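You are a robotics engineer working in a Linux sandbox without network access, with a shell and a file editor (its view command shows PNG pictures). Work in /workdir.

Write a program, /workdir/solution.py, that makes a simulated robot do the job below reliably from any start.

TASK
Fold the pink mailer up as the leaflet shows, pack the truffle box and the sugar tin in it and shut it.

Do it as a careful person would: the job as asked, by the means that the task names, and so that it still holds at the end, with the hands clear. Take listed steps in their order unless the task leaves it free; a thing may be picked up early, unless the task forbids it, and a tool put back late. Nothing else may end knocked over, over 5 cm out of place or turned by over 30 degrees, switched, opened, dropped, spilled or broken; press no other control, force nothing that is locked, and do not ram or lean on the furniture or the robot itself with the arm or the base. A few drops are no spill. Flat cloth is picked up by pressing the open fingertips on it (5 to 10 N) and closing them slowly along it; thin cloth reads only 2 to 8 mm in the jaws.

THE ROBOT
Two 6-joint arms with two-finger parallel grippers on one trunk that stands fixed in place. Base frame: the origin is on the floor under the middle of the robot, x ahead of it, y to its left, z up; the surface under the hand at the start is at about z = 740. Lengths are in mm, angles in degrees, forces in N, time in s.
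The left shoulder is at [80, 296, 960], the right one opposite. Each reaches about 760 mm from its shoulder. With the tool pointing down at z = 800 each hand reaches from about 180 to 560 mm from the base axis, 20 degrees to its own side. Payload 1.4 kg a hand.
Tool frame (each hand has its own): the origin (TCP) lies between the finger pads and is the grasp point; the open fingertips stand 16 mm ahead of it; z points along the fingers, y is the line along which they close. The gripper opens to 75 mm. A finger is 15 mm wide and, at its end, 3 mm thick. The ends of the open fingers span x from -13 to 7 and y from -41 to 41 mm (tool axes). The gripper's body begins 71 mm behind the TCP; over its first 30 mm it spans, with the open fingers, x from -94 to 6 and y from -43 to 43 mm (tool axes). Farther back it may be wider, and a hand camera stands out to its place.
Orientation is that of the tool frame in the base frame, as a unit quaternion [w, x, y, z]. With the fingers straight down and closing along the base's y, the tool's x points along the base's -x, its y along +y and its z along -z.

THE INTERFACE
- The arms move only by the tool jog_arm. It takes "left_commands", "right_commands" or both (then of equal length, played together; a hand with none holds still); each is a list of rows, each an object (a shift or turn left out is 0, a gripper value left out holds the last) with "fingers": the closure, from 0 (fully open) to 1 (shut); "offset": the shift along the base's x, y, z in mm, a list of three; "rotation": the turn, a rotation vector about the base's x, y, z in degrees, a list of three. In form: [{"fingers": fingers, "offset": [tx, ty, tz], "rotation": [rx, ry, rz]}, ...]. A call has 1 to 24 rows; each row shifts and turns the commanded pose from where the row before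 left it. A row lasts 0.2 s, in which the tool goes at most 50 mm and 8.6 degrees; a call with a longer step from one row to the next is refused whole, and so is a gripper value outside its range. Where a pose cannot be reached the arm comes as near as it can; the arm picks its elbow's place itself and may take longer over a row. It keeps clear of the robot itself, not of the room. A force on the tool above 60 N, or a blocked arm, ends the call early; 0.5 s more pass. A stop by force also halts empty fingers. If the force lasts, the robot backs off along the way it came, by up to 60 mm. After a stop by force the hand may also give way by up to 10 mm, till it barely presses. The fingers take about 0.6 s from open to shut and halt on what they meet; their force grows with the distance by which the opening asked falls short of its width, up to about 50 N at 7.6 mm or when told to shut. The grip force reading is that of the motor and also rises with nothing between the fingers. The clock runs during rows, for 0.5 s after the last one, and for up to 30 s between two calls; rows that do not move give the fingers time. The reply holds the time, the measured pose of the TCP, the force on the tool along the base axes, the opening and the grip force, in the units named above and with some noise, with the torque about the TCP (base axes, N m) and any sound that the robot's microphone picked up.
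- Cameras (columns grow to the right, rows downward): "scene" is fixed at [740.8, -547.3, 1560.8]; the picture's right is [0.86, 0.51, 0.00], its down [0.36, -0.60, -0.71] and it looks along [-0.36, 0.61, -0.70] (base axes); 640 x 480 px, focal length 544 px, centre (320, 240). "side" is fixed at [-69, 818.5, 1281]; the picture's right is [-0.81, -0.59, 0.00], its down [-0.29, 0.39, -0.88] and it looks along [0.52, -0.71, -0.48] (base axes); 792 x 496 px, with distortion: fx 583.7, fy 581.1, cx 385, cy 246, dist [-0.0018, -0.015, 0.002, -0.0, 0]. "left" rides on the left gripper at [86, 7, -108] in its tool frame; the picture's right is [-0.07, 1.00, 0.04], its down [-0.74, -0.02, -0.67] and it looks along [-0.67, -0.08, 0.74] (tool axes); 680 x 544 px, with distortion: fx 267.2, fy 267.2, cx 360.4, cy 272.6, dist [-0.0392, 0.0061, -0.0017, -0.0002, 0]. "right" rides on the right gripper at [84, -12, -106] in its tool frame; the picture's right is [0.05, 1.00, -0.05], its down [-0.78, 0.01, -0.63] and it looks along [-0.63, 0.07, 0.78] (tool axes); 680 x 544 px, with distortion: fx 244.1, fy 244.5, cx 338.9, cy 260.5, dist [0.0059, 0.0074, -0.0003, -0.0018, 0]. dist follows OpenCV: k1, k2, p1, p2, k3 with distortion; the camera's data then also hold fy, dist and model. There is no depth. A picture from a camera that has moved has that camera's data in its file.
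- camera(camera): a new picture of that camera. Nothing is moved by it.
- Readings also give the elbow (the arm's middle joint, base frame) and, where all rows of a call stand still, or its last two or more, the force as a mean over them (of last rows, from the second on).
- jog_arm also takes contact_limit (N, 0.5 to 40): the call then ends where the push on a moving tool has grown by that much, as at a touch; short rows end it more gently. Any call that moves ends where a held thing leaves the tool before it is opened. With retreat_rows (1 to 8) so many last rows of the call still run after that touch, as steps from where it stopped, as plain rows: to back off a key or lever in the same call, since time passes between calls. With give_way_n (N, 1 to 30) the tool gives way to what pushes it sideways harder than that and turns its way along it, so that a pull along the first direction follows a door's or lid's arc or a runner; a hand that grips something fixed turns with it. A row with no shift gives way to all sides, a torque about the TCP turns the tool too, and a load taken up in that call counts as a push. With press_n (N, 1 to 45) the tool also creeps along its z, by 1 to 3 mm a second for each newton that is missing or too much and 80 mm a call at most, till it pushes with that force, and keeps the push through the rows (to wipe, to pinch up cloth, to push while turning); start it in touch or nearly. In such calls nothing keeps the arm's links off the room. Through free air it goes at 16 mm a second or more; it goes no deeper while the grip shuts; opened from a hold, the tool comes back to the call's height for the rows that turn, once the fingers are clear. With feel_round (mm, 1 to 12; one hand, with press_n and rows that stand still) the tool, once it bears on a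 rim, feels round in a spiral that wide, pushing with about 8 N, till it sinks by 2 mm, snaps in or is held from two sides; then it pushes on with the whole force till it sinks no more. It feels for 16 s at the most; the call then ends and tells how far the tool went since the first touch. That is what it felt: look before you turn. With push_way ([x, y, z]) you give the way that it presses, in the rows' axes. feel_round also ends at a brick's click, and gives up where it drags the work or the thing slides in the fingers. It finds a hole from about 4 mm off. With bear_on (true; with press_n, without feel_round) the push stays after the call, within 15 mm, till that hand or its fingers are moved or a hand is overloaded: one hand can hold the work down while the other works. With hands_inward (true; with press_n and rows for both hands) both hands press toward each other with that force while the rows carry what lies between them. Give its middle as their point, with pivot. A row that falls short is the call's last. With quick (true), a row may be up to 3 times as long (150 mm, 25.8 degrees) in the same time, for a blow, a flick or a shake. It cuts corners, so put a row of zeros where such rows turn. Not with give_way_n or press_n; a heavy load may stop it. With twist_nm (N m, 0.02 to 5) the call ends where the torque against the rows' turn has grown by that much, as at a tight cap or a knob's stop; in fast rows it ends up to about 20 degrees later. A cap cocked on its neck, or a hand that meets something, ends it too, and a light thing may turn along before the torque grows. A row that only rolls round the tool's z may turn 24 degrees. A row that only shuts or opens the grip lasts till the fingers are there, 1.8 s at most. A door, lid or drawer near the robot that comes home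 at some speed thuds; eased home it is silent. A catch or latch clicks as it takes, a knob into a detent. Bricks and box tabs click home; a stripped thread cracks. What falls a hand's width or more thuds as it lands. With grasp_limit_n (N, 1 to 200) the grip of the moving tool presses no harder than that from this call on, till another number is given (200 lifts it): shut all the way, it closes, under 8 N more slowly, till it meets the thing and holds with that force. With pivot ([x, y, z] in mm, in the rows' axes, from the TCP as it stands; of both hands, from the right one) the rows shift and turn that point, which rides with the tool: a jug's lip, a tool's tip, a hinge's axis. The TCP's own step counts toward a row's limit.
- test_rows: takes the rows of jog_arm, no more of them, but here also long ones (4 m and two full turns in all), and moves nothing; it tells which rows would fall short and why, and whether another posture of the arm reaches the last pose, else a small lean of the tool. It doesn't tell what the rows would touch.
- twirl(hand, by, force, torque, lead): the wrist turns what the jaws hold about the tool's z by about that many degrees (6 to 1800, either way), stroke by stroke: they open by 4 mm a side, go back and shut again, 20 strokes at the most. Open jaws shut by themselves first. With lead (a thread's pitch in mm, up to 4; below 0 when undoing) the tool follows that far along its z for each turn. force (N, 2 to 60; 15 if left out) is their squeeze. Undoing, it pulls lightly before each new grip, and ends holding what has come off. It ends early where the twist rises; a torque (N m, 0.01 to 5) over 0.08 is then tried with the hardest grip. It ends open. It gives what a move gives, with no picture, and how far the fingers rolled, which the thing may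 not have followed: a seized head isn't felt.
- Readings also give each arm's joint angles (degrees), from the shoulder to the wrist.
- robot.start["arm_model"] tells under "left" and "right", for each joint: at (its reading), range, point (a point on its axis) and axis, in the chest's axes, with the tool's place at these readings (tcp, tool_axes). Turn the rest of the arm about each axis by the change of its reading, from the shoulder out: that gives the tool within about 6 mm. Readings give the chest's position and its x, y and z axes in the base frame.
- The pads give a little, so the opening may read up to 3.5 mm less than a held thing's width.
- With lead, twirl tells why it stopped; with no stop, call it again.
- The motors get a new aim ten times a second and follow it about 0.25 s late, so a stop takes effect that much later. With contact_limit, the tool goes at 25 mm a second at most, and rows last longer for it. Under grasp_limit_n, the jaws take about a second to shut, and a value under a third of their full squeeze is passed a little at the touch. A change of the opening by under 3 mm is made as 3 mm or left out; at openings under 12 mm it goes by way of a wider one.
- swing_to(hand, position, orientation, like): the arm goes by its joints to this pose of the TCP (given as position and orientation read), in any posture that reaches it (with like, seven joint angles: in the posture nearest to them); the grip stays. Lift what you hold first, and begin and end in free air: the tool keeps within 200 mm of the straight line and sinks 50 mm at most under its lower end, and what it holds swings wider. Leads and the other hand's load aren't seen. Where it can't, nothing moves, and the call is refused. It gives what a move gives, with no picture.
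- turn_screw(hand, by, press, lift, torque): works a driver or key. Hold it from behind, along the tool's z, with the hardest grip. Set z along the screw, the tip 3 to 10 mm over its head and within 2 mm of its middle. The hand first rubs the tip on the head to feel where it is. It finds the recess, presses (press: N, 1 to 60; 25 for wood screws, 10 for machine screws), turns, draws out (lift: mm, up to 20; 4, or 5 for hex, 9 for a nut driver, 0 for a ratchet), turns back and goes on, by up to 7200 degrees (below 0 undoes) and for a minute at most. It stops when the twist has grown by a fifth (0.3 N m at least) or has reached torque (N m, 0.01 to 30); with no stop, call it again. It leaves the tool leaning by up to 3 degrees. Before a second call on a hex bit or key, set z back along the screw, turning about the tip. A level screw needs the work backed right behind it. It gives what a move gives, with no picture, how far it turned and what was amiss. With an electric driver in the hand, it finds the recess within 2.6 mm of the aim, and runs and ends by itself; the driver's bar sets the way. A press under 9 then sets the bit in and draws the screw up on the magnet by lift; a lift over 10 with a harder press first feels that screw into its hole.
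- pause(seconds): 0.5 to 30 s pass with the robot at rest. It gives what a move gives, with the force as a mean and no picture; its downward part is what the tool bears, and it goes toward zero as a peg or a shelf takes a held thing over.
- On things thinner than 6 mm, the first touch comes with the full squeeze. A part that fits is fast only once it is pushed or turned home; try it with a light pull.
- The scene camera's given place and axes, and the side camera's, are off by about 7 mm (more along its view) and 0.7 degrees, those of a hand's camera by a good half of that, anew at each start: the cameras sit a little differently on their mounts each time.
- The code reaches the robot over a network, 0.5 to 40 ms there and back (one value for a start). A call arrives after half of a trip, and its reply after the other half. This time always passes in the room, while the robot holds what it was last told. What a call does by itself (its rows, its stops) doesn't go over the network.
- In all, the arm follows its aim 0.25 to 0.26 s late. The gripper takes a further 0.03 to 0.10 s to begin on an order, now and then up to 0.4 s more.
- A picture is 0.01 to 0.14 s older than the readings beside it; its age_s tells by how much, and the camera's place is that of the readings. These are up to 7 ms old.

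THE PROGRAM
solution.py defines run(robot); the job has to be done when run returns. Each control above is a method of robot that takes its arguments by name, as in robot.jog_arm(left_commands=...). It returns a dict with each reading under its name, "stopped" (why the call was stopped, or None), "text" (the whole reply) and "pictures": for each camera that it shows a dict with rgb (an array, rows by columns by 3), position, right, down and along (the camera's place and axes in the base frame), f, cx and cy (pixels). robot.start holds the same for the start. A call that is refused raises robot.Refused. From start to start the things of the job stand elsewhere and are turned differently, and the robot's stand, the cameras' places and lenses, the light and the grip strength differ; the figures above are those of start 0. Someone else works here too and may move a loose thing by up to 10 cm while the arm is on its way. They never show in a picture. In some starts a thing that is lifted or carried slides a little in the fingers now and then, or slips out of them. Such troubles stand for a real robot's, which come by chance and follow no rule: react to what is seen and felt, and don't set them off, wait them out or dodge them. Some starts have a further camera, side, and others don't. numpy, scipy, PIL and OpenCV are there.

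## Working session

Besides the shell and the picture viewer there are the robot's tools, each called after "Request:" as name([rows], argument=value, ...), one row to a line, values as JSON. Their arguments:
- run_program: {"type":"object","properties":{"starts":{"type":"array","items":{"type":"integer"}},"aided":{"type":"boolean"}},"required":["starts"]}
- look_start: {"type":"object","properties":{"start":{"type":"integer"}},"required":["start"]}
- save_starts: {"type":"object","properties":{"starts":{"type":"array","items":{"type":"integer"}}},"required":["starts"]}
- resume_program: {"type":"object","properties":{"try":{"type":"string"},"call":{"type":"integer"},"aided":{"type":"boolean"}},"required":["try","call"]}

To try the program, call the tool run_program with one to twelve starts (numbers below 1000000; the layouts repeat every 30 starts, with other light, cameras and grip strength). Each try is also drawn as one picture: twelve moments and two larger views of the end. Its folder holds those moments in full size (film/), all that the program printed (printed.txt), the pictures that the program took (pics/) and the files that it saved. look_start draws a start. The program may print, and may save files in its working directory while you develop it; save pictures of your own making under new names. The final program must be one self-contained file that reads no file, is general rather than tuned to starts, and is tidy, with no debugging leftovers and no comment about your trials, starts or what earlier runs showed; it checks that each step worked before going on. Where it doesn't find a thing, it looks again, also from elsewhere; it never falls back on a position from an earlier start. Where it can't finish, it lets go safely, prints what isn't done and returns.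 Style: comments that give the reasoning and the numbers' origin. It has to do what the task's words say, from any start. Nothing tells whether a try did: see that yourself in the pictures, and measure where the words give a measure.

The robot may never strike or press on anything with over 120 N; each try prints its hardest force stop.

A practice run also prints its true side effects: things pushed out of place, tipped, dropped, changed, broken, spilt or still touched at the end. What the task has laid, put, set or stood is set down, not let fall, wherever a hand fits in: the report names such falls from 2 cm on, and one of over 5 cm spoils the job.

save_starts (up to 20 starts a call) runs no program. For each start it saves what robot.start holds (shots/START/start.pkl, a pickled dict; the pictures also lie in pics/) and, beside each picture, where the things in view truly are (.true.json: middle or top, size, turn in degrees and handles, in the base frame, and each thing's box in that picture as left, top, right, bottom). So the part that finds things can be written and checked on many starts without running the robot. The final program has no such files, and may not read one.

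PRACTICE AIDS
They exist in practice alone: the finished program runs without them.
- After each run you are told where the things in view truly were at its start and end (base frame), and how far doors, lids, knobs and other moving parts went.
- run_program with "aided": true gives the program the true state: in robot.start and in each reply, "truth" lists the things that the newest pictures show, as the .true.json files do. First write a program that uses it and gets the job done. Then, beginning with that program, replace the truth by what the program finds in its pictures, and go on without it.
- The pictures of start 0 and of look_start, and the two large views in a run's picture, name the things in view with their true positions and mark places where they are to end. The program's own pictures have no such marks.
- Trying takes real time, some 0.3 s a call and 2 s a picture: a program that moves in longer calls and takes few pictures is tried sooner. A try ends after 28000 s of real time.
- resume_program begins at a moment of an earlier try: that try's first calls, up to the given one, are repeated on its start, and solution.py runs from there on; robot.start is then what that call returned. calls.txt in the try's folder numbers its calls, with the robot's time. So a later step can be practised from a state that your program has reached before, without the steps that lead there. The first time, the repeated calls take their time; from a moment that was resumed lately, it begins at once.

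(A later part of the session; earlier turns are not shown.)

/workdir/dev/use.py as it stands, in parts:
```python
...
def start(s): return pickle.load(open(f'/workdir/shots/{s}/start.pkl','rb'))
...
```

View /workdir/runs/165_start232/film.png

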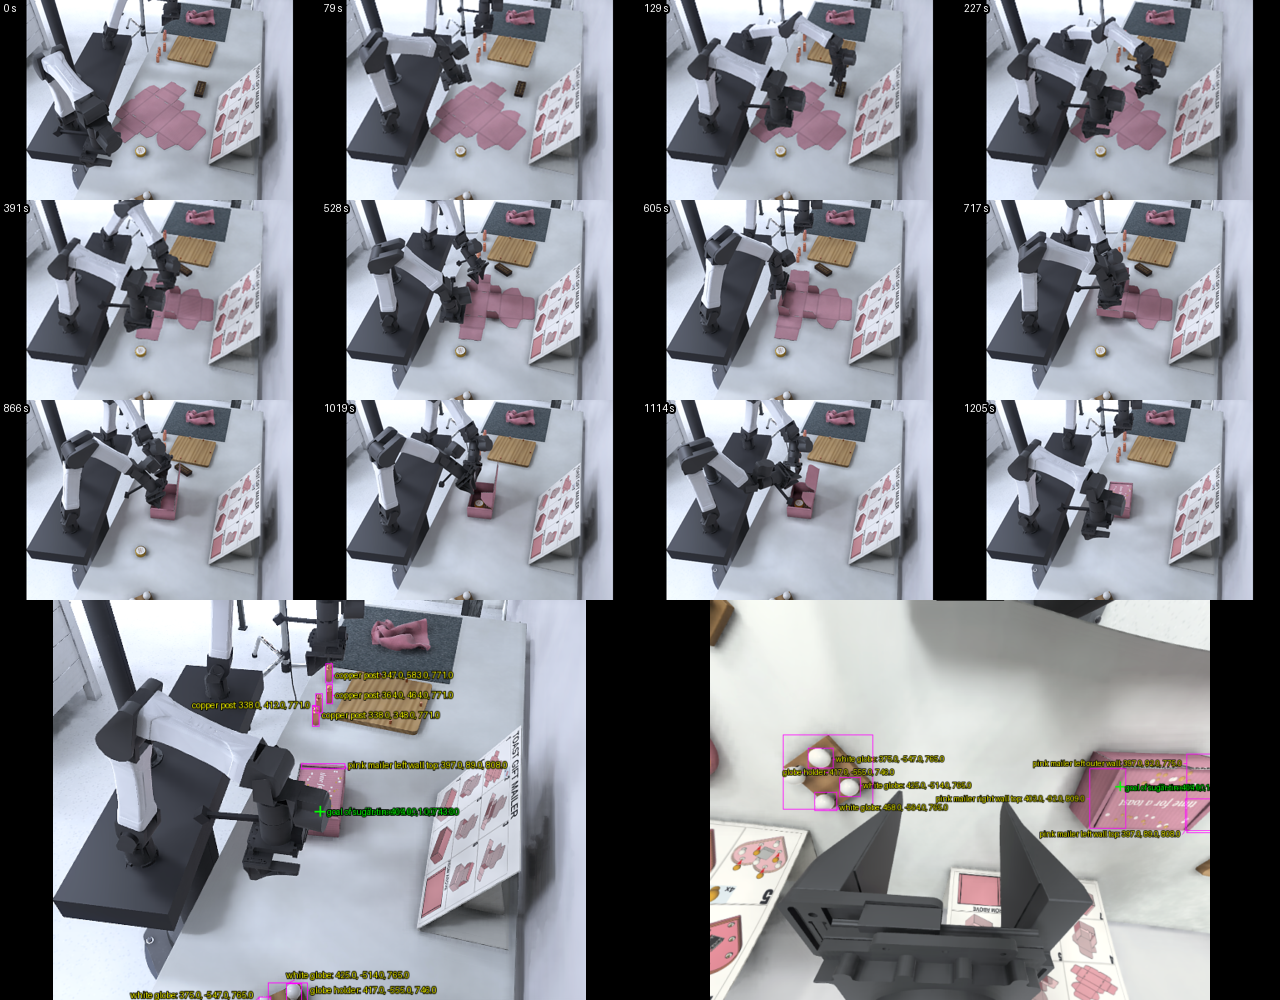

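```bash
cd /workdir; md5sum solution.py dev/final_165.py; wc -l solution.py; ls runs | tail -15; sed -n 55,110p runs/165_start232/calls.txt | cut -c1-220
```

```text
3e1831a07bcf73667de280df089cff66  solution.py
3e1831a07bcf73667de280df089cff66  dev/final_165.py
2680 solution.py
163_start230
163_start231
164_start229
165_start232
165_start233
165_start234
165_start235
165_start236
165_start237
165_start238
165_start239
165_start241
165_start242
165_start243
165_start244
55 106.0 s jog_arm
56 109.2 s jog_arm
57 113.6 s camera
58 113.6 s camera
59 113.7 s camera
60 113.8 s camera
61 122.2 s jog_arm
62 122.3 s camera
63 123.8 s jog_arm
64 127.2 s jog_arm
65 128.6 s jog_arm
66 129.3 s jog_arm
67 130.1 s jog_arm
68 135.4 s jog_arm
69 135.4 s camera
70 135.5 s camera
71 135.5 s camera
72 135.5 s camera
73 148.2 s jog_arm
74 151.6 s jog_arm
75 151.6 s camera
76 151.6 s camera
77 151.7 s camera
78 152.9 s camera
79 152.9 s camera
80 156.3 s jog_arm
81 159.1 s jog_arm
82 159.1 s camera
83 159.1 s camera
84 159.2 s camera
85 159.2 s camera
86 164.9 s jog_arm
87 164.9 s camera
88 166.5 s jog_arm
89 169.8 s jog_arm
90 171.2 s jog_arm
91 171.2 s camera
92 173.6 s jog_arm
93 174.3 s jog_arm
94 175.0 s jog_arm
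95 180.4 s jog_arm
96 180.4 s camera
97 180.4 s camera
98 180.5 s camera
99 180.5 s camera
100 193.4 s jog_arm
101 196.7 s jog_arm
102 196.8 s camera
103 196.8 s camera
104 196.8 s camera
105 198.1 s camera
106 198.1 s camera
107 201.5 s jog_arm
108 204.2 s jog_arm
109 204.2 s camera
110 204.3 s camera
```

```bash
cd /workdir; cat src/j1_goods.py; cat src/m_job.py; cat runs/165_start232/printed.txt | head -40
```

```text
# ------------------------------------------------------------------------------------------------
# Handling the goods.
# ------------------------------------------------------------------------------------------------

GRIP_FORCE = {BOX: 10, TIN: 14}  # gentle, and still ten times their weight


def nearest_arms(rig, point):
    return sorted(rig.arms, key=lambda arm: norm(arm_root(arm.side) - point))


def handy_place(arm):
    """The middle of where an arm can take things every way round, beside the mailer."""
    return vec(430, -330 * arm.sign, 0)


def seek(rig, name, near):
    """Looks for a good with all cameras, and then from above the table, part by part."""
    rig.park(*rig.arms)
    views = rig.all_views()
    targets = [vec(x, y, rig.table) for y in (330, -330, 0) for x in (380, 600)]
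    targets.sort(key=lambda target: norm(target - near))
    while not (good := find_good(views, name, rig.table)):
        if not targets:
            raise Trouble(f"the {name} is not to be seen")
        target = targets.pop(0)
        arm = nearest_arms(rig, target)[0]
        homeward = heading(arm_root(arm.side) - target)
        rig.bring({arm: sighting(target, tool_axes(homeward, 10 * vec(cos(homeward), sin(homeward))), 330)})
        views = [rig.view(arm)]
    rig.goods[name] = good


def grips(rig, good):
    """Ways to take a good across its width, with the fingertips 3 mm off the table.  The hand is best pitched
    by 22 degrees, as it has to be in the tray."""
    for tilt in (0,) if good.name == TIN else (0, 7, -7, 13, -13):
        for arm, pitch in itertools.product(nearest_arms(rig, good.middle), (22, 30, 14, 38)):
            homeward, lengthwise = heading(arm_root(arm.side) - good.middle), heading(good.pose[:, 0])
            for toward in (homeward + vec(0, 25, -25, 50, -50, 80, -80) if good.name == TIN
                           else (lengthwise, lengthwise + 180)):
                axes = rot_z(toward) @ rot_x(tilt) @ tool_axes(0, (pitch, 0))
                height = max(12.5 + 30 * sin(abs(tilt)), good.size[2] / 2)
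                yield arm, Aim((*good.middle[:2], rig.table + height), axes, min(OPEN, good.size[1] + 24), PAD)


def pull_nearer(rig, good):
    """Draws a good that no hand can take toward a handier place, with the fingertips on its top.  A hand reaches
    farthest when it leans well back with its camera to the side."""
    arm = nearest_arms(rig, good.middle)[0]
    homeward, onward = (unit((point - good.middle) * (1, 1, 0)) for point in (arm_root(arm.side), handy_place(arm)))
    touches = [Aim(place(good.pose, good.size[2] * EZ), tool_axes(heading(homeward) + turn, lean * way), 0,
                   force=-3.5 * EZ)
               for way in (homeward, onward, EX) for lean in (28, 40, 52, 62) for turn in (0, 50, -50, 90, -90)]
    ways = [length * rot_z(turn) @ onward for length in (90, 50) for turn in sorted(range(-125, 126, 25), key=abs)]

    def room_of(option):
        press, way = option
        for share in (0.5, 1):
            corners = good.corners + share * way
            yield min(rig.surroundings.distance(corners).min(), rig.mailer.distance(corners).min(),
                      rig.surroundings.inside(corners).min()) - 10 * share
        yield from (rig.room(arm, aim, touching=[good.name]) for aim in (press.slack(30 * EZ), press, press.but(way)))

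    press, way = choose(itertools.product(touches, ways), room_of, enough=12)
    rig.bring({arm: press.slack(30 * EZ)})
    rig.move(arm, press.slack(), press, press.but(way), press.slack(way), press.slack(way + 40 * EZ), speed=10)
    rig.goods[good.name] = good.carried(pose_of(np.eye(3), way))


def pick_up(rig, name):
    """Takes a good from the table and gives the arm that has it.  It is sought anew just above it,
    since someone may have moved it."""
    def hover(arm, grip):
        if norm(change_between(arm.aim.pose, grip.but(50 * EZ).pose)) > 30:
            rig.bring({arm: grip.but(50 * EZ)})

    for _ in range(8):
        good = rig.goods[name]
        rig.surroundings.leave_out([good], 4 + 8 * rig.attempt)
        try:
            arm, grip = choose(grips(rig, good),
                               lambda way: (rig.room(way[0], way[1].but(up * EZ), touching=[name]) for up in (0, 50)))
        except Trouble:
            pull_nearer(rig, good)
            continue
        hover(arm, grip)
        seen = find_good([rig.view(arm)], name, rig.table)
        debug(name, good.middle, seen and seen.middle, seen and seen.size)
        if not seen:
            seek(rig, name, good.middle)
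        seen = rig.goods[name] = seen or rig.goods[name]
        turn = wrap(2 * (heading(seen.pose[:, 0]) - heading(good.pose[:, 0]))) / 2 * (name == BOX)
        if norm(seen.middle - good.middle) > 12 or abs(turn) > 8:
            continue
        grip = grip.but(point=(*seen.middle[:2], grip.point[2]), axes=rot_z(turn) @ grip.axes)
        hover(arm, grip)
        rig.move(arm, grip.but(35 * EZ), grip, speed=12)
        show(rig, arm)
        if arm.point[2] < grip.point[2] + 8:  # or else a finger has landed on something
            rig.move(arm, grip.but(gap=0), rest=6, grasp_limit_n=GRIP_FORCE[name])
            debug("width", arm.gap)
            if abs(arm.gap - seen.size[1]) < 8:
                size = seen.size * (arm.gap + 1) / seen.size[1]
                arm.load = Good(name, size, inverse(arm.pose) @ rig.goods.pop(name).pose)
                arm.taken_at = grip.but(gap=arm.gap)
                rig.move(arm, arm.taken_at.but(25 * EZ), speed=15)
                check_load(rig, arm)
                return arm
        rig.move(arm, grip, grip, grip.but(50 * EZ), grasp_limit_n=200)
    raise Trouble(f"the {name} could not be picked up")


def is_held(arm):
    return abs(arm.gap - arm.load.size[1]) < 8


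def check_load(rig, arm):
    """Measures how a good sits in the jaws now.  It may have slid along the pads, or out of them."""
    if not is_held(arm):
        raise Trouble(f"the {arm.load.name} has slipped out of the jaws")
    view, centred = rig.view(arm), pose_of(np.eye(3), -arm.load.middle[1] * EY)
    guess = arm.load.carried(arm.pose @ centred)
    fits = [fit_good(view, outline, guess, vec(8, 1, 3, 1, 4, 1, 0.02)) for outline in blobs(view, guess.name)
            if norm(outline.mean(0) - view.pixels(guess.middle)) < 80]
    # The frame printed on the box would fit as well, like a box that is farther away.
    fits = [fit for fit in fits if abs((fit[0].middle - guess.middle) @ arm.pose[:3, 2]) < 9]
    good, _ = min([*fits, (guess, 0.028)], key=lambda fit: fit[1])  # Without a close fit the guess stands.
    debug("load", arm.load.middle, place(inverse(arm.pose), good.middle))
    arm.load = good.carried(inverse(arm.pose))


def release(rig, arm, among, *aims):
    among[arm.load.name], arm.load = arm.load.carried(arm.pose), None
    rig.move(arm, *aims, speed=15, grasp_limit_n=200)


def set_down(rig, arm, grip):
    rig.bring({arm: grip.but(25 * EZ)})
    rig.move(arm, grip.but(force=-1.5 * EZ), speed=12)
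    free = grip.but(gap=min(OPEN, grip.gap + 20))
    release(rig, arm, rig.goods, free, free, free.but(50 * EZ))


def find_dropped(rig, good):
    """A good has slipped out of the jaws.  If that was over the tray and it shows in there, it is packed."""
    inside = [pixel for view in map(rig.view, rig.arms) for outline in blobs(view, good.name)
              for pixel in view.on_level(outline, rig.table + 20)
              if PANEL["base"].beyond(place(inverse(rig.mailer.pose), pixel)) < -10 and cv2.contourArea(outline) > 200]
    if len(rig.latched) == 2 and inside and PANEL["base"].beyond(place(inverse(rig.mailer.pose), good.middle)) < 30:
        rig.packed[good.name] = good
    else:
        seek(rig, good.name, good.middle)


def set_aside(rig, name, taken):
    """Moves a good to a free place near the robot, away from the points `taken`."""
    arm = pick_up(rig, name)
    grip = arm.taken_at
    good = arm.load.carried(grip.pose)
    taken = np.vstack([taken, *(other.corners for other in rig.goods.values())])
    spots = sorted((vec(x, -y * arm.sign, good.middle[2]) for x in range(260, 660, 20) for y in range(200, 560, 20)),
                   key=lambda spot: norm(spot - handy_place(arm)))
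    moves = (motion(np.r_[spot - good.middle, 0, 0, turn], good.middle) for spot in spots
             for turn in (0, 30, -30, 60, -60))

    def room_of(move):
        corners = place(move, good.corners)
        yield min(cdist(corners[:, :2], taken[:, :2]).min() - 14, rig.surroundings.distance(corners).min() - 18,
                  rig.surroundings.inside(corners).min() - 25)
        yield from (rig.room(arm, grip.carried(move).but(up * EZ)) for up in (0, 50))

    set_down(rig, arm, grip.carried(choose(moves, room_of, enough=12)))


def box_stroke(mailer, arm, pitch):
    """The hand leans out of the lid's way, sets the box down and pushes it against the back wall."""
    tilt, (_, width, height) = 17, arm.load.size

    def stage(y, z, gap, at=arm.load.middle, pitch=pitch, tilt=tilt, force=(0, 0, 0)):
        axes = mailer.axes @ rot_x(tilt) @ tool_axes(90 - 90 * arm.sign, (pitch * arm.sign, 0))
        return Aim(mailer.point(0, y, z), axes, gap, at, mailer.way(*force)), mailer

    down, face = HALF_CARD + (width * sin(tilt) + height * cos(tilt)) / 2, WALL_Y - HALF_CARD - width
    pushing = partial(stage, gap=0, at=TIP, pitch=16, tilt=14)
    return [stage(-8, 112, width), stage(6, 75, width), stage(18, down + 8, width),
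            stage(18, down, width, force=(0, 0, -1.5)), stage(15, down, width + 16), stage(8, down + 32, width + 16),
            pushing(-18, 45), pushing(-20, 12), pushing(face - 4, 10, force=(0, 2, 0)),
            pushing(-8, 14), pushing(-20, 100)]


def tin_stroke(mailer, arm, pitch, box_width):
    """The tin goes down along the front wall.  Once it has settled it is slid back to the box, which leaves
    room for the tuck flap."""
    width, _, height = arm.load.size

    def stage(y, z, gap, force=(0, 0, 0)):
        axes = mailer.axes @ tool_axes(-90, (0, -pitch))
        return Aim(mailer.point(16 * arm.sign, y, z), axes, gap, arm.load.middle, mailer.way(*force)), mailer

    down, front = HALF_CARD + height / 2, HALF_CARD - WALL_Y + width / 2 + 1
    back = min(WALL_Y - box_width - width / 2, -18)
    return [stage(-22, 112, width), stage(-22, 56, width),
            stage(front, 46, width), stage(front, down, width, (0, 0, -1.5)),
            stage(front + 2, down, width + 14), stage(front + 2, down, width), stage(back, down, width, (0, 1.2, 0)),
            stage(back, down, width + 14), stage(-24, 100, width + 14)]


def pack(rig, name):
    arm = pick_up(rig, name)
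    pitch = -math.degrees(math.asin(arm.aim.axes[2, 0]))
    if name == BOX:
        plans = [partial(box_stroke, arm=arm, pitch=pitch + change) for change in (0, -6, 6)]
    else:
        plans = [partial(tin_stroke, arm=arm, pitch=pitch, box_width=rig.packed[BOX].size[1])
                 for pitch in (22, 25, 19, 16, 13)]
    aims = set_up(rig, arm, plans, [], rim_holds)
    correction = arm.correction
    check_load(rig, arm)
    arm.correction = correction
    aims = [aim.but(at=arm.load.middle) if aim.gap else aim for aim in aims]
    rig.move(arm, *aims[:4], speed=12)
    show(rig, arm); truth(rig, arm.side)
    release(rig, arm, rig.packed, aims[4], aims[4])
    truth(rig, arm.side)
    if name == TIN:
        rig.move(arm, aims[5].but(gap=0), rest=5, grasp_limit_n=GRIP_FORCE[TIN])
        rig.move(arm, aims[6].but(gap=0), speed=5, rest=1)
        show(rig, arm)
        rig.move(arm, aims[7], *aims[7:], speed=15, grasp_limit_n=200)
    else:
        rig.move(arm, *aims[5:-2], speed=10, rest=2)
        show(rig, arm)
        rig.move(arm, *aims[-2:], speed=20)
    finish_stroke(rig, arm, {})


# ------------------------------------------------------------------------------------------------
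# The job.  Each step has a test, made from what was last seen, heard or felt, and the next thing to
# do is always the first step that fails its test.
# ------------------------------------------------------------------------------------------------

ATTEMPTS = 5


class Step:
    """What to do, the test for its being done, and the creases that are in doubt if it goes wrong."""

    def __init__(self, text, action, is_done, creases=()):
        self.text, self.action, self.is_done, self.creases = text, action, is_done, creases
        self.attempts = 0


def job_steps(rig):
    def fold(verb, name, wanted, least, action, arm, others=(), unless=()):
        """After two attempts the angle `least` will do.  A fold is not redone once those in `unless` are begun."""
        def is_done():
            return (rig.mailer.bend(name) >= (wanted if step.attempts < 2 else least)
                    or any(rig.mailer.bend(later) > 20 for later in unless))

        step = Step(f"{verb} the {name}", partial(action, rig, arm), is_done, sorted([name, *others], key=INDEX.get))
        return step

    front_ears = [f"{side} front ear" for side in SIDES]
    for arm in rig.arms:
        yield fold("lift", f"{arm.side} back ear", 12, 9, lift_back_ear, arm)
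        yield fold("fold", f"{arm.side} back ear", 78, 72, crease_back_ear, arm)
    yield fold("lift", "front wall", 12, 9, lift_front_wall, rig.left)
    yield fold("fold", "front wall", 85, 78, crease_front_wall, rig.right, front_ears, front_ears)
    for arm in rig.arms:
        yield fold("fold", f"{arm.side} front ear", 78, 72, crease_front_ear, arm, ["front wall"])
    for arm in rig.arms:
        yield fold("lift", f"{arm.side} inner wall", 24, 20, crease_side, arm, unless=[f"{arm.side} outer wall"])
    for arm in rig.arms:
        yield fold("raise", f"{arm.side} outer wall", 38, 34, raise_side, arm, [f"{arm.side} inner wall"])
    for arm in rig.arms[::-1]:
        yield Step(f"close the {arm.side} side", partial(close_side, rig, arm), partial(rig.latched.count, arm.side),
                   ["front wall", "back wall", f"{arm.side} outer wall", f"{arm.side} inner wall"])
    for name in (BOX, TIN):
        yield Step(f"pack the {name}", partial(pack, rig, name), partial(rig.packed.get, name))
    for arm in rig.arms[::-1]:
        yield fold("fold", f"{arm.side} lid wing", 85, 80, crease_wing, arm, ["lid"], ["lid", "tuck flap"])
    yield fold("fold", "tuck flap", 56, 50, crease_tuck, rig.right, ["lid"], ["lid"])
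    # A lid only stays more than 66 degrees shut if its flap is inside.
    yield fold("tuck in", "lid", 66, 66, tuck_in, rig.right, ["tuck flap"])
    yield fold("press home", "lid", 90, 86, press_lid, rig.right, ["tuck flap"])


def withdraw(rig, arm):
    """Stops pushing, opens the jaws unless they carry a good, and backs away from the card."""
    if arm.way_out:
        # A back wall that was left to snap down would tip the tray up.
        if arm.aim.gap == 0 and rig.mailer.angles["back wall"] > 70 and not (rig.clicks or rig.latched):
            hold_back_wall(rig, arm, 52)
        return let_go(rig, arm)
    here = Aim(place(arm.pose, TIP), arm.pose[:3, :3], arm.told_gap)
    free = here.but(gap=max(here.gap, min(arm.gap + 24, OPEN)))
    ways = (length * unit(up * EZ - here.axes[:, 2]) for length in (90, 50, 20, 0) for up in (0.8, 0, 3))
    away = choose(map(free.but, ways), lambda aim: [arm.shape_at(aim)[2]])
    near = rig.mailer.distance(arm.shape_at(here)[0][:FINGERS]).min() < 20 or here.point[2] < rig.table + 25
    rig.move(arm, here, *([free, free, away] if near else []), speed=15, **({} if arm.load else {"grasp_limit_n": 200}))


def recover(rig, creases):
    """Frees the hands after a mishap and finds out how things stand."""
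    for arm in rig.arms:
        if arm.load and not is_held(arm):
            rig.dropped[arm.load.name], arm.load = arm.load.carried(arm.pose), None
    clear_hands(rig)
    relocate(rig, creases)
    for good in list(rig.dropped.values()):
        find_dropped(rig, good)
        del rig.dropped[good.name]


def persist(action, *arguments):
    """Tries an action a few times, and passes on the last trouble."""
    for left in range(2, -1, -1):
        try:
            return action(*arguments)
        except Trouble as trouble:
            if not left:
                raise
            print(f"Trying again: {trouble}.")


def do_job(rig, job):
    persist(survey, rig)
    unsettled = False
    while step := next((step for step in job if not step.is_done()), None):
        if step.attempts == ATTEMPTS:
            raise Trouble(f"{ATTEMPTS} attempts to {step.text} have failed")
        rig.attempt, step.attempts = step.attempts, step.attempts + 1
        try:
            # A tray that could not be brought back to its place is worked on where it is.
            unsettled = rig.mailer.angles["lid"] < 20 and not (unsettled and rig.latched)
            if unsettled:
                settle(rig)
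                unsettled = False
            step.action()
        except Trouble as trouble:
            print(f"Could not {step.text}: {trouble}.")
            persist(recover, rig, step.creases)


def clear_hands(rig):
    for arm in sorted(rig.arms, key=lambda arm: len(arm.way_out)):
        withdraw(rig, arm)
    for arm in rig.arms:
        if arm.load:
            set_down(rig, arm, arm.taken_at)
    rig.park(*rig.arms)


def run(robot):
    rig = Rig(robot)
    job = list(job_steps(rig))
    try:
        do_job(rig, job)
        print("The mailer is folded, packed and shut.")
    except Exception as trouble:  # Whatever went wrong, the hands must still let go.
        undone = [step.text for step in job if not (rig.mailer and step.is_done())]
        print(f"Giving up: {trouble}. Not done: {', '.join(undone)}.")
    try:
        if rig.mailer:
            persist(clear_hands, rig)
    except (Trouble, robot.Refused) as trouble:
        print(f"The hands could not be taken clear: {trouble}.")
Could not lift the left back ear: a move ended early: stopped in row 2 (left hand): the held thing left the tool; the commanded pose is now the measured one.
Could not lift the left back ear: a move ended early: stopped in row 1 (left hand): the held thing left the tool; the commanded pose is now the measured one.
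The mailer is folded, packed and shut.
```

```bash
cd /workdir; cat > solution.py <<'EOF'
def run(robot):
    print(robot.start["text"])
EOF
```

```text
(no output)
```

Request:
resume_program(try="165_start232", call=66)

```text
start 232: the program ran to its end; ended at 129 s after 0 calls; force stops 0; side effects: the hand isn't clear of gift truffles; picture: runs/166_start232/film.png
truly, at the start (base frame, mm): pink mailer middle [360.0, -45.0, 742.0], turned -123.0 degrees; truffle box middle [605.0, 130.0, 751.0], turned -99.0 degrees; pink mailer inside top [363.0, -47.0, 743.0], turned -123.0 degrees; sugar tin middle [360.0, -307.0, 749.0], turned 114.0 degrees; copper post middle [364.0, 464.0, 771.0], turned -46.0 degrees; copper post middle [338.0, 412.0, 771.0], turned 0.0 degrees; copper post middle [347.0, 583.0, 771.0], turned -8.0 degrees; copper post middle [338.0, 348.0, 771.0], turned -9.0 degrees; white globe middle [375.0, -547.0, 765.0], turned 34.0 degrees; battery middle [221.0, -631.0, 755.0], turned -49.0 degrees; napkin holder middle [540.0, 479.0, 755.0], turned -100.0 degrees; battery rest middle [205.0, -645.0, 748.0], turned -49.0 degrees; battery middle [190.0, -658.0, 755.0], turned -49.0 degrees; white globe middle [425.0, -514.0, 765.0], turned 34.0 degrees; white globe middle [408.0, -597.0, 765.0], turned 34.0 degrees; globe holder middle [417.0, -555.0, 746.0], turned -56.0 degrees
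truly, at the end (base frame, mm): pink mailer middle [360.0, -45.0, 742.0], turned -123.0 degrees; truffle box middle [608.0, 130.0, 751.0], turned -98.0 degrees; pink mailer inside top [363.0, -47.0, 743.0], turned -123.0 degrees; sugar tin middle [360.0, -307.0, 749.0], turned 114.0 degrees; pink mailer left inner wall middle [469.0, 123.0, 742.0], turned to -0.0 degrees (shut 90.0, open 0.0); pink mailer left wall top middle [449.0, 93.0, 742.0], turned to -0.0 degrees (shut 90.0, open 0.0); pink mailer left back ear middle [500.0, 3.0, 742.0], turned to 0.0 degrees (shut 90.0, open 0.0); pink mailer left outer wall middle [429.0, 62.0, 742.0], turned to 0.0 degrees (shut 90.0, open 0.0); pink mailer left lid wing middle [572.0, -56.0, 742.0], turned to 0.0 degrees (shut 90.0, open 0.0); pink mailer left front ear middle [347.0, 103.0, 742.0], turned to 0.0 degrees (shut 90.0, open 0.0); pink mailer right inner wall middle [250.0, -212.0, 742.0], turned to -0.0 degrees (shut 90.0, open 0.0); pink mailer right back ear middle [372.0, -192.0, 742.0], turned to 0.0 degrees (shut 90.0, open 0.0); pink mailer right lid wing middle [455.0, -235.0, 742.0], turned to 0.0 degrees (shut 90.0, open 0.0); pink mailer right wall top middle [270.0, -182.0, 742.0], turned to -0.0 degrees (shut 90.0, open 0.0); white globe middle [425.0, -514.0, 765.0], turned 34.0 degrees; pink mailer back wall middle [437.0, -95.0, 742.0], turned to -0.0 degrees (shut 90.0, open 0.0)
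truly, parts that move: pink mailer right back ear turns from 90 (shut) to 0 (open) degrees: 0 at the start, 0 to 0 on the way, 0 at the end; pink mailer right inner wall turns from 90 (shut) to 0 (open) degrees: 0 at the start, 0 to 0 on the way, -0 at the end; pink mailer right lid wing turns from 90 (shut) to 0 (open) degrees: 0 at the start, 0 to 0 on the way, 0 at the end; pink mailer right wall top turns from 90 (shut) to 0 (open) degrees: 0 at the start, 0 to 0 on the way, -0 at the end; pink mailer right outer wall turns from 90 (shut) to 0 (open) degrees: -0 at the start, -0 to -0 on the way, 0 at the end; pink mailer left front ear turns from 90 (shut) to 0 (open) degrees: -0 at the start, -0 to -0 on the way, 0 at the end; pink mailer front wall turns from 90 (shut) to 0 (open) degrees: 0 at the start, 0 to 0 on the way, 0 at the end; pink mailer left outer wall turns from 90 (shut) to 0 (open) degrees: -0 at the start, -0 to -0 on the way, 0 at the end
t: 129.3
left_position: [600.4, 127.4, 791.6]
left_orientation: [0.145, -0.652, 0.744, -0.021]
left_contact_force: [-15.4, 6.1, -0.3]
left_torque: [0.02, -0.07, -0.05]
left_width: 0.0
left_gripper_force: 41.1
left_joint angles: [17.1, 67.3, 0.0, 43.3, 58.4, 102.8, 98.3]
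left_elbow: [312.0, 221.8, 1062.0]
right_position: [332.6, -338.9, 953.8]
right_orientation: [0.01, -0.012, 1.0, 0.003]
right_contact_force: [0.1, 1.0, -0.1]
right_torque: [-0.02, -0.02, 0.02]
right_width: 0.0
right_gripper_force: 41.8
right_joint angles: [-7.0, 9.4, 0.0, 100.1, 69.3, 89.6, -8.5]
right_elbow: [122.9, -307.8, 1220.0]
left joints allow a turn about the tool's z of: [20.0, -10.0]
chest position: [0.2, 0.1, 959.9]
chest axes: [[1.0, 0.0, 0.0], [0.0, 1.0, 0.0], [0.0, 0.0, 1.0]]
```

Request:
resume_program(try="165_start232", call=67)

```text
start 232: the program ran to its end; ended at 130 s after 0 calls; force stops 0; side effects: the hand isn't clear of gift truffles; picture: runs/167_start232/film.png
truly, at the start (base frame, mm): pink mailer middle [360.0, -45.0, 742.0], turned -123.0 degrees; truffle box middle [605.0, 130.0, 751.0], turned -99.0 degrees; pink mailer inside top [363.0, -47.0, 743.0], turned -123.0 degrees; sugar tin middle [360.0, -307.0, 749.0], turned 114.0 degrees; copper post middle [364.0, 464.0, 771.0], turned -46.0 degrees; copper post middle [338.0, 412.0, 771.0], turned 0.0 degrees; copper post middle [347.0, 583.0, 771.0], turned -8.0 degrees; copper post middle [338.0, 348.0, 771.0], turned -9.0 degrees; white globe middle [375.0, -547.0, 765.0], turned 34.0 degrees; battery middle [221.0, -631.0, 755.0], turned -49.0 degrees; napkin holder middle [540.0, 479.0, 755.0], turned -100.0 degrees; battery rest middle [205.0, -645.0, 748.0], turned -49.0 degrees; battery middle [190.0, -658.0, 755.0], turned -49.0 degrees; white globe middle [425.0, -514.0, 765.0], turned 34.0 degrees; white globe middle [408.0, -597.0, 765.0], turned 34.0 degrees; globe holder middle [417.0, -555.0, 746.0], turned -56.0 degrees
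truly, at the end (base frame, mm): pink mailer middle [360.0, -45.0, 742.0], turned -123.0 degrees; truffle box middle [608.0, 130.0, 751.0], turned -98.0 degrees; pink mailer inside top [363.0, -47.0, 743.0], turned -123.0 degrees; sugar tin middle [360.0, -307.0, 749.0], turned 114.0 degrees; pink mailer left inner wall middle [469.0, 123.0, 742.0], turned to -0.0 degrees (shut 90.0, open 0.0); pink mailer left wall top middle [449.0, 93.0, 742.0], turned to -0.0 degrees (shut 90.0, open 0.0); pink mailer left back ear middle [500.0, 3.0, 742.0], turned to 0.0 degrees (shut 90.0, open 0.0); pink mailer left outer wall middle [429.0, 62.0, 742.0], turned to 0.0 degrees (shut 90.0, open 0.0); pink mailer left lid wing middle [572.0, -56.0, 742.0], turned to 0.0 degrees (shut 90.0, open 0.0); pink mailer left front ear middle [347.0, 103.0, 742.0], turned to 0.0 degrees (shut 90.0, open 0.0); pink mailer right inner wall middle [250.0, -212.0, 742.0], turned to -0.0 degrees (shut 90.0, open 0.0); pink mailer right back ear middle [372.0, -192.0, 742.0], turned to 0.0 degrees (shut 90.0, open 0.0); pink mailer right lid wing middle [455.0, -235.0, 742.0], turned to 0.0 degrees (shut 90.0, open 0.0); pink mailer right wall top middle [270.0, -182.0, 742.0], turned to -0.0 degrees (shut 90.0, open 0.0); white globe middle [425.0, -514.0, 765.0], turned 34.0 degrees; pink mailer back wall middle [437.0, -95.0, 742.0], turned to -0.0 degrees (shut 90.0, open 0.0)
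truly, parts that move: pink mailer left inner wall turns from 90 (shut) to 0 (open) degrees: -0 at the start, -0 to -0 on the way, -0 at the end; pink mailer left wall top turns from 90 (shut) to 0 (open) degrees: -0 at the start, -0 to -0 on the way, -0 at the end; pink mailer left back ear turns from 90 (shut) to 0 (open) degrees: 0 at the start, 0 to 0 on the way, 0 at the end; pink mailer left outer wall turns from 90 (shut) to 0 (open) degrees: 0 at the start, 0 to 0 on the way, 0 at the end; pink mailer left lid wing turns from 90 (shut) to 0 (open) degrees: 0 at the start, 0 to 0 on the way, 0 at the end; pink mailer left front ear turns from 90 (shut) to 0 (open) degrees: 0 at the start, 0 to 0 on the way, 0 at the end; pink mailer right inner wall turns from 90 (shut) to 0 (open) degrees: -0 at the start, -0 to -0 on the way, -0 at the end; pink mailer right back ear turns from 90 (shut) to 0 (open) degrees: 0 at the start, 0 to 0 on the way, 0 at the end
t: 130.1
left_position: [600.9, 127.7, 792.9]
left_orientation: [0.145, -0.652, 0.744, -0.022]
left_contact_force: [-3.3, 1.8, -0.5]
left_torque: [0.01, 0.03, -0.02]
left_width: 0.0
left_gripper_force: 41.1
left_joint angles: [17.1, 67.3, 0.0, 43.1, 58.5, 102.8, 98.3]
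left_elbow: [312.0, 222.8, 1062.0]
right_position: [332.5, -339.2, 954.0]
right_orientation: [0.01, -0.012, 1.0, 0.003]
right_contact_force: [-0.9, 1.4, -0.7]
right_torque: [-0.02, -0.04, 0.01]
right_width: 0.0
right_gripper_force: 41.8
right_joint angles: [-7.1, 9.4, 0.0, 100.1, 69.3, 89.6, -8.5]
right_elbow: [122.9, -307.8, 1220.0]
right joints allow a turn about the tool's z of: [130.0, -110.0]
chest position: [0.2, 0.1, 959.9]
chest axes: [[1.0, 0.0, 0.0], [0.0, 1.0, 0.0], [0.0, 0.0, 1.0]]
```

Request:
resume_program(try="165_start232", call=92)

```text
start 232: the program ran to its end; ended at 174 s after 0 calls; force stops 0; side effects: gift truffles broken; the hand isn't clear of gift truffles; picture: runs/168_start232/film.png
truly, at the start (base frame, mm): pink mailer middle [360.0, -45.0, 742.0], turned -123.0 degrees; truffle box middle [605.0, 130.0, 751.0], turned -99.0 degrees; pink mailer inside top [363.0, -47.0, 743.0], turned -123.0 degrees; sugar tin middle [360.0, -307.0, 749.0], turned 114.0 degrees; copper post middle [364.0, 464.0, 771.0], turned -46.0 degrees; copper post middle [338.0, 412.0, 771.0], turned 0.0 degrees; copper post middle [347.0, 583.0, 771.0], turned -8.0 degrees; copper post middle [338.0, 348.0, 771.0], turned -9.0 degrees; white globe middle [375.0, -547.0, 765.0], turned 34.0 degrees; battery middle [221.0, -631.0, 755.0], turned -49.0 degrees; napkin holder middle [540.0, 479.0, 755.0], turned -100.0 degrees; battery rest middle [205.0, -645.0, 748.0], turned -49.0 degrees; battery middle [190.0, -658.0, 755.0], turned -49.0 degrees; white globe middle [425.0, -514.0, 765.0], turned 34.0 degrees; white globe middle [408.0, -597.0, 765.0], turned 34.0 degrees; globe holder middle [417.0, -555.0, 746.0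], turned -56.0 degrees
truly, at the end (base frame, mm): pink mailer middle [360.0, -45.0, 742.0], turned -123.0 degrees; truffle box middle [613.0, 130.0, 751.0], turned -98.0 degrees; pink mailer inside top [363.0, -47.0, 743.0], turned -123.0 degrees; sugar tin middle [360.0, -307.0, 749.0], turned 114.0 degrees; pink mailer left inner wall middle [469.0, 123.0, 742.0], turned to -0.0 degrees (shut 90.0, open 0.0); pink mailer left wall top middle [449.0, 93.0, 742.0], turned to -0.0 degrees (shut 90.0, open 0.0); pink mailer left back ear middle [500.0, 3.0, 742.0], turned to 0.0 degrees (shut 90.0, open 0.0); pink mailer left lid wing middle [572.0, -56.0, 742.0], turned to 0.0 degrees (shut 90.0, open 0.0); pink mailer left outer wall middle [429.0, 62.0, 742.0], turned to 0.0 degrees (shut 90.0, open 0.0); pink mailer right inner wall middle [250.0, -212.0, 742.0], turned to -0.0 degrees (shut 90.0, open 0.0); pink mailer right back ear middle [372.0, -192.0, 742.0], turned to 0.0 degrees (shut 90.0, open 0.0); pink mailer left front ear middle [347.0, 103.0, 742.0], turned to 0.0 degrees (shut 90.0, open 0.0); pink mailer right lid wing middle [455.0, -235.0, 742.0], turned to 0.0 degrees (shut 90.0, open 0.0); pink mailer right wall top middle [270.0, -182.0, 742.0], turned to -0.0 degrees (shut 90.0, open 0.0); white globe middle [425.0, -514.0, 765.0], turned 34.0 degrees; white globe middle [375.0, -547.0, 765.0], turned 34.0 degrees
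truly, parts that move: pink mailer left inner wall turns from 90 (shut) to 0 (open) degrees: -0 at the start, -0 to -0 on the way, -0 at the end; pink mailer left wall top turns from 90 (shut) to 0 (open) degrees: -0 at the start, -0 to -0 on the way, -0 at the end; pink mailer left back ear turns from 90 (shut) to 0 (open) degrees: 0 at the start, 0 to 0 on the way, 0 at the end; pink mailer left outer wall turns from 90 (shut) to 0 (open) degrees: 0 at the start, 0 to 0 on the way, 0 at the end; pink mailer left lid wing turns from 90 (shut) to 0 (open) degrees: 0 at the start, 0 to 0 on the way, 0 at the end; pink mailer left front ear turns from 90 (shut) to 0 (open) degrees: 0 at the start, 0 to 0 on the way, 0 at the end; pink mailer right inner wall turns from 90 (shut) to 0 (open) degrees: -0 at the start, -0 to -0 on the way, -0 at the end; pink mailer right back ear turns from 90 (shut) to 0 (open) degrees: 0 at the start, 0 to 0 on the way, 0 at the end
t: 173.6
left_position: [606.6, 127.8, 797.6]
left_orientation: [0.148, -0.653, 0.743, -0.028]
left_contact_force: [14.4, -4.2, -1.4]
left_torque: [-0.05, 0.17, -0.05]
left_width: 0.0
left_gripper_force: 10.1
left_joint angles: [16.9, 68.2, 0.0, 40.4, 59.5, 102.6, 98.2]
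left_elbow: [314.0, 222.8, 1058.0]
right_position: [333.3, -338.4, 957.3]
right_orientation: [0.011, -0.012, 1.0, 0.006]
right_contact_force: [0.6, 1.0, 0.2]
right_torque: [-0.02, -0.02, 0.02]
right_width: 74.5
right_gripper_force: 0.0
right_joint angles: [-7.2, 9.5, 0.0, 99.3, 70.1, 89.1, -8.5]
right_elbow: [122.9, -307.8, 1220.0]
left joints allow a turn about the tool's z of: [10.0, -10.0]
chest position: [0.2, 0.1, 959.9]
chest axes: [[1.0, 0.0, 0.0], [0.0, 1.0, 0.0], [0.0, 0.0, 1.0]]
stopped in row 1 (left hand): the held thing left the tool; the commanded pose is now the measured one
```

Request:
resume_program(try="165_start232", call=93)

```text
start 232: the program ran to its end; ended at 174 s after 0 calls; force stops 0; side effects: gift truffles broken; the hand isn't clear of gift truffles; picture: runs/169_start232/film.png
truly, at the start (base frame, mm): pink mailer middle [360.0, -45.0, 742.0], turned -123.0 degrees; truffle box middle [605.0, 130.0, 751.0], turned -99.0 degrees; pink mailer inside top [363.0, -47.0, 743.0], turned -123.0 degrees; sugar tin middle [360.0, -307.0, 749.0], turned 114.0 degrees; copper post middle [364.0, 464.0, 771.0], turned -46.0 degrees; copper post middle [338.0, 412.0, 771.0], turned 0.0 degrees; copper post middle [347.0, 583.0, 771.0], turned -8.0 degrees; copper post middle [338.0, 348.0, 771.0], turned -9.0 degrees; white globe middle [375.0, -547.0, 765.0], turned 34.0 degrees; battery middle [221.0, -631.0, 755.0], turned -49.0 degrees; napkin holder middle [540.0, 479.0, 755.0], turned -100.0 degrees; battery rest middle [205.0, -645.0, 748.0], turned -49.0 degrees; battery middle [190.0, -658.0, 755.0], turned -49.0 degrees; white globe middle [425.0, -514.0, 765.0], turned 34.0 degrees; white globe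 middle [408.0, -597.0, 765.0], turned 34.0 degrees; globe holder middle [417.0, -555.0, 746.0], turned -56.0 degrees
truly, at the end (base frame, mm): pink mailer middle [360.0, -45.0, 742.0], turned -123.0 degrees; truffle box middle [613.0, 130.0, 751.0], turned -98.0 degrees; pink mailer inside top [363.0, -47.0, 743.0], turned -123.0 degrees; sugar tin middle [360.0, -307.0, 749.0], turned 114.0 degrees; pink mailer left inner wall middle [469.0, 123.0, 742.0], turned to -0.0 degrees (shut 90.0, open 0.0); pink mailer left wall top middle [449.0, 93.0, 742.0], turned to -0.0 degrees (shut 90.0, open 0.0); pink mailer left back ear middle [500.0, 3.0, 742.0], turned to 0.0 degrees (shut 90.0, open 0.0); pink mailer left lid wing middle [572.0, -56.0, 742.0], turned to 0.0 degrees (shut 90.0, open 0.0); pink mailer left outer wall middle [429.0, 62.0, 742.0], turned to 0.0 degrees (shut 90.0, open 0.0); pink mailer right inner wall middle [250.0, -212.0, 742.0], turned to -0.0 degrees (shut 90.0, open 0.0); pink mailer right back ear middle [372.0, -192.0, 742.0], turned to 0.0 degrees (shut 90.0, open 0.0); pink mailer left front ear middle [347.0, 103.0, 742.0], turned to 0.0 degrees (shut 90.0, open 0.0); pink mailer right lid wing middle [455.0, -235.0, 742.0], turned to 0.0 degrees (shut 90.0, open 0.0); pink mailer right wall top middle [270.0, -182.0, 742.0], turned to -0.0 degrees (shut 90.0, open 0.0); white globe middle [425.0, -514.0, 765.0], turned 34.0 degrees; white globe middle [375.0, -547.0, 765.0], turned 34.0 degrees
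truly, parts that move: pink mailer left inner wall turns from 90 (shut) to 0 (open) degrees: -0 at the start, -0 to -0 on the way, -0 at the end; pink mailer left wall top turns from 90 (shut) to 0 (open) degrees: -0 at the start, -0 to -0 on the way, -0 at the end; pink mailer left back ear turns from 90 (shut) to 0 (open) degrees: 0 at the start, 0 to 0 on the way, 0 at the end; pink mailer left lid wing turns from 90 (shut) to 0 (open) degrees: 0 at the start, 0 to 0 on the way, 0 at the end; pink mailer left outer wall turns from 90 (shut) to 0 (open) degrees: 0 at the start, 0 to 0 on the way, 0 at the end; pink mailer right inner wall turns from 90 (shut) to 0 (open) degrees: -0 at the start, -0 to -0 on the way, -0 at the end; pink mailer right back ear turns from 90 (shut) to 0 (open) degrees: 0 at the start, 0 to 0 on the way, 0 at the end; pink mailer left front ear turns from 90 (shut) to 0 (open) degrees: 0 at the start, 0 to 0 on the way, 0 at the end
t: 174.3
left_position: [606.3, 129.2, 795.8]
left_orientation: [0.143, -0.654, 0.743, -0.025]
left_contact_force: [0.4, 0.3, -0.1]
left_torque: [0.03, 0.05, 0.0]
left_width: 0.0
left_gripper_force: 10.1
left_joint angles: [16.7, 68.9, 0.0, 39.3, 60.5, 102.4, 98.1]
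left_elbow: [315.0, 223.8, 1055.0]
right_position: [333.2, -338.4, 957.3]
right_orientation: [0.011, -0.012, 1.0, 0.006]
right_contact_force: [0.3, 1.0, 0.2]
right_torque: [-0.02, -0.03, 0.02]
right_width: 74.5
right_gripper_force: 0.0
right_joint angles: [-7.2, 9.5, 0.0, 99.3, 70.1, 89.1, -8.5]
right_elbow: [122.9, -307.8, 1220.0]
left joints allow a turn about the tool's z of: [10.0, -10.0]
chest position: [0.2, 0.1, 959.9]
chest axes: [[1.0, 0.0, 0.0], [0.0, 1.0, 0.0], [0.0, 0.0, 1.0]]
```

Request:
resume_program(try="165_start232", call=94)

```text
start 232: the program ran to its end; ended at 175 s after 0 calls; force stops 0; side effects: gift truffles broken; the hand isn't clear of gift truffles; picture: runs/170_start232/film.png
truly, at the start (base frame, mm): pink mailer middle [360.0, -45.0, 742.0], turned -123.0 degrees; truffle box middle [605.0, 130.0, 751.0], turned -99.0 degrees; pink mailer inside top [363.0, -47.0, 743.0], turned -123.0 degrees; sugar tin middle [360.0, -307.0, 749.0], turned 114.0 degrees; copper post middle [364.0, 464.0, 771.0], turned -46.0 degrees; copper post middle [338.0, 412.0, 771.0], turned 0.0 degrees; copper post middle [347.0, 583.0, 771.0], turned -8.0 degrees; copper post middle [338.0, 348.0, 771.0], turned -9.0 degrees; white globe middle [375.0, -547.0, 765.0], turned 34.0 degrees; battery middle [221.0, -631.0, 755.0], turned -49.0 degrees; napkin holder middle [540.0, 479.0, 755.0], turned -100.0 degrees; battery rest middle [205.0, -645.0, 748.0], turned -49.0 degrees; battery middle [190.0, -658.0, 755.0], turned -49.0 degrees; white globe middle [425.0, -514.0, 765.0], turned 34.0 degrees; white globe middle [408.0, -597.0, 765.0], turned 34.0 degrees; globe holder middle [417.0, -555.0, 746.0], turned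 -56.0 degrees
truly, at the end (base frame, mm): pink mailer middle [360.0, -45.0, 742.0], turned -123.0 degrees; truffle box middle [613.0, 130.0, 751.0], turned -98.0 degrees; pink mailer inside top [363.0, -47.0, 743.0], turned -123.0 degrees; sugar tin middle [360.0, -307.0, 749.0], turned 114.0 degrees; pink mailer left inner wall middle [469.0, 123.0, 742.0], turned to -0.0 degrees (shut 90.0, open 0.0); pink mailer left wall top middle [449.0, 93.0, 742.0], turned to -0.0 degrees (shut 90.0, open 0.0); pink mailer left back ear middle [500.0, 3.0, 742.0], turned to 0.0 degrees (shut 90.0, open 0.0); pink mailer left lid wing middle [572.0, -56.0, 742.0], turned to 0.0 degrees (shut 90.0, open 0.0); pink mailer left outer wall middle [429.0, 62.0, 742.0], turned to 0.0 degrees (shut 90.0, open 0.0); pink mailer right inner wall middle [250.0, -212.0, 742.0], turned to -0.0 degrees (shut 90.0, open 0.0); pink mailer right back ear middle [372.0, -192.0, 742.0], turned to 0.0 degrees (shut 90.0, open 0.0); pink mailer left front ear middle [347.0, 103.0, 742.0], turned to 0.0 degrees (shut 90.0, open 0.0); pink mailer right lid wing middle [455.0, -235.0, 742.0], turned to 0.0 degrees (shut 90.0, open 0.0); pink mailer right wall top middle [270.0, -182.0, 742.0], turned to -0.0 degrees (shut 90.0, open 0.0); white globe middle [425.0, -514.0, 765.0], turned 34.0 degrees; white globe middle [375.0, -547.0, 765.0], turned 34.0 degrees
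truly, parts that move: pink mailer left inner wall turns from 90 (shut) to 0 (open) degrees: -0 at the start, -0 to -0 on the way, -0 at the end; pink mailer left wall top turns from 90 (shut) to 0 (open) degrees: -0 at the start, -0 to -0 on the way, -0 at the end; pink mailer left back ear turns from 90 (shut) to 0 (open) degrees: 0 at the start, 0 to 0 on the way, 0 at the end; pink mailer left lid wing turns from 90 (shut) to 0 (open) degrees: 0 at the start, 0 to 0 on the way, 0 at the end; pink mailer left outer wall turns from 90 (shut) to 0 (open) degrees: 0 at the start, 0 to 0 on the way, 0 at the end; pink mailer right inner wall turns from 90 (shut) to 0 (open) degrees: -0 at the start, -0 to -0 on the way, -0 at the end; pink mailer right back ear turns from 90 (shut) to 0 (open) degrees: 0 at the start, 0 to 0 on the way, 0 at the end; pink mailer left front ear turns from 90 (shut) to 0 (open) degrees: 0 at the start, 0 to 0 on the way, 0 at the end
t: 175.0
left_position: [606.2, 129.1, 795.7]
left_orientation: [0.143, -0.654, 0.743, -0.025]
left_contact_force: [-1.7, 0.9, -0.2]
left_torque: [0.02, 0.04, 0.0]
left_width: 0.0
left_gripper_force: 10.1
left_joint angles: [16.7, 68.9, 0.0, 39.3, 60.5, 102.4, 98.1]
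left_elbow: [315.0, 222.8, 1055.0]
right_position: [333.2, -338.4, 957.3]
right_orientation: [0.011, -0.012, 1.0, 0.006]
right_contact_force: [0.3, 1.0, 0.1]
right_torque: [-0.02, -0.02, 0.02]
right_width: 74.5
right_gripper_force: 0.0
right_joint angles: [-7.2, 9.5, 0.0, 99.3, 70.1, 89.1, -8.5]
right_elbow: [122.9, -307.8, 1220.0]
right joints allow a turn about the tool's z of: [130.0, -110.0]
chest position: [0.2, 0.1, 959.9]
chest axes: [[1.0, 0.0, 0.0], [0.0, 1.0, 0.0], [0.0, 0.0, 1.0]]
```

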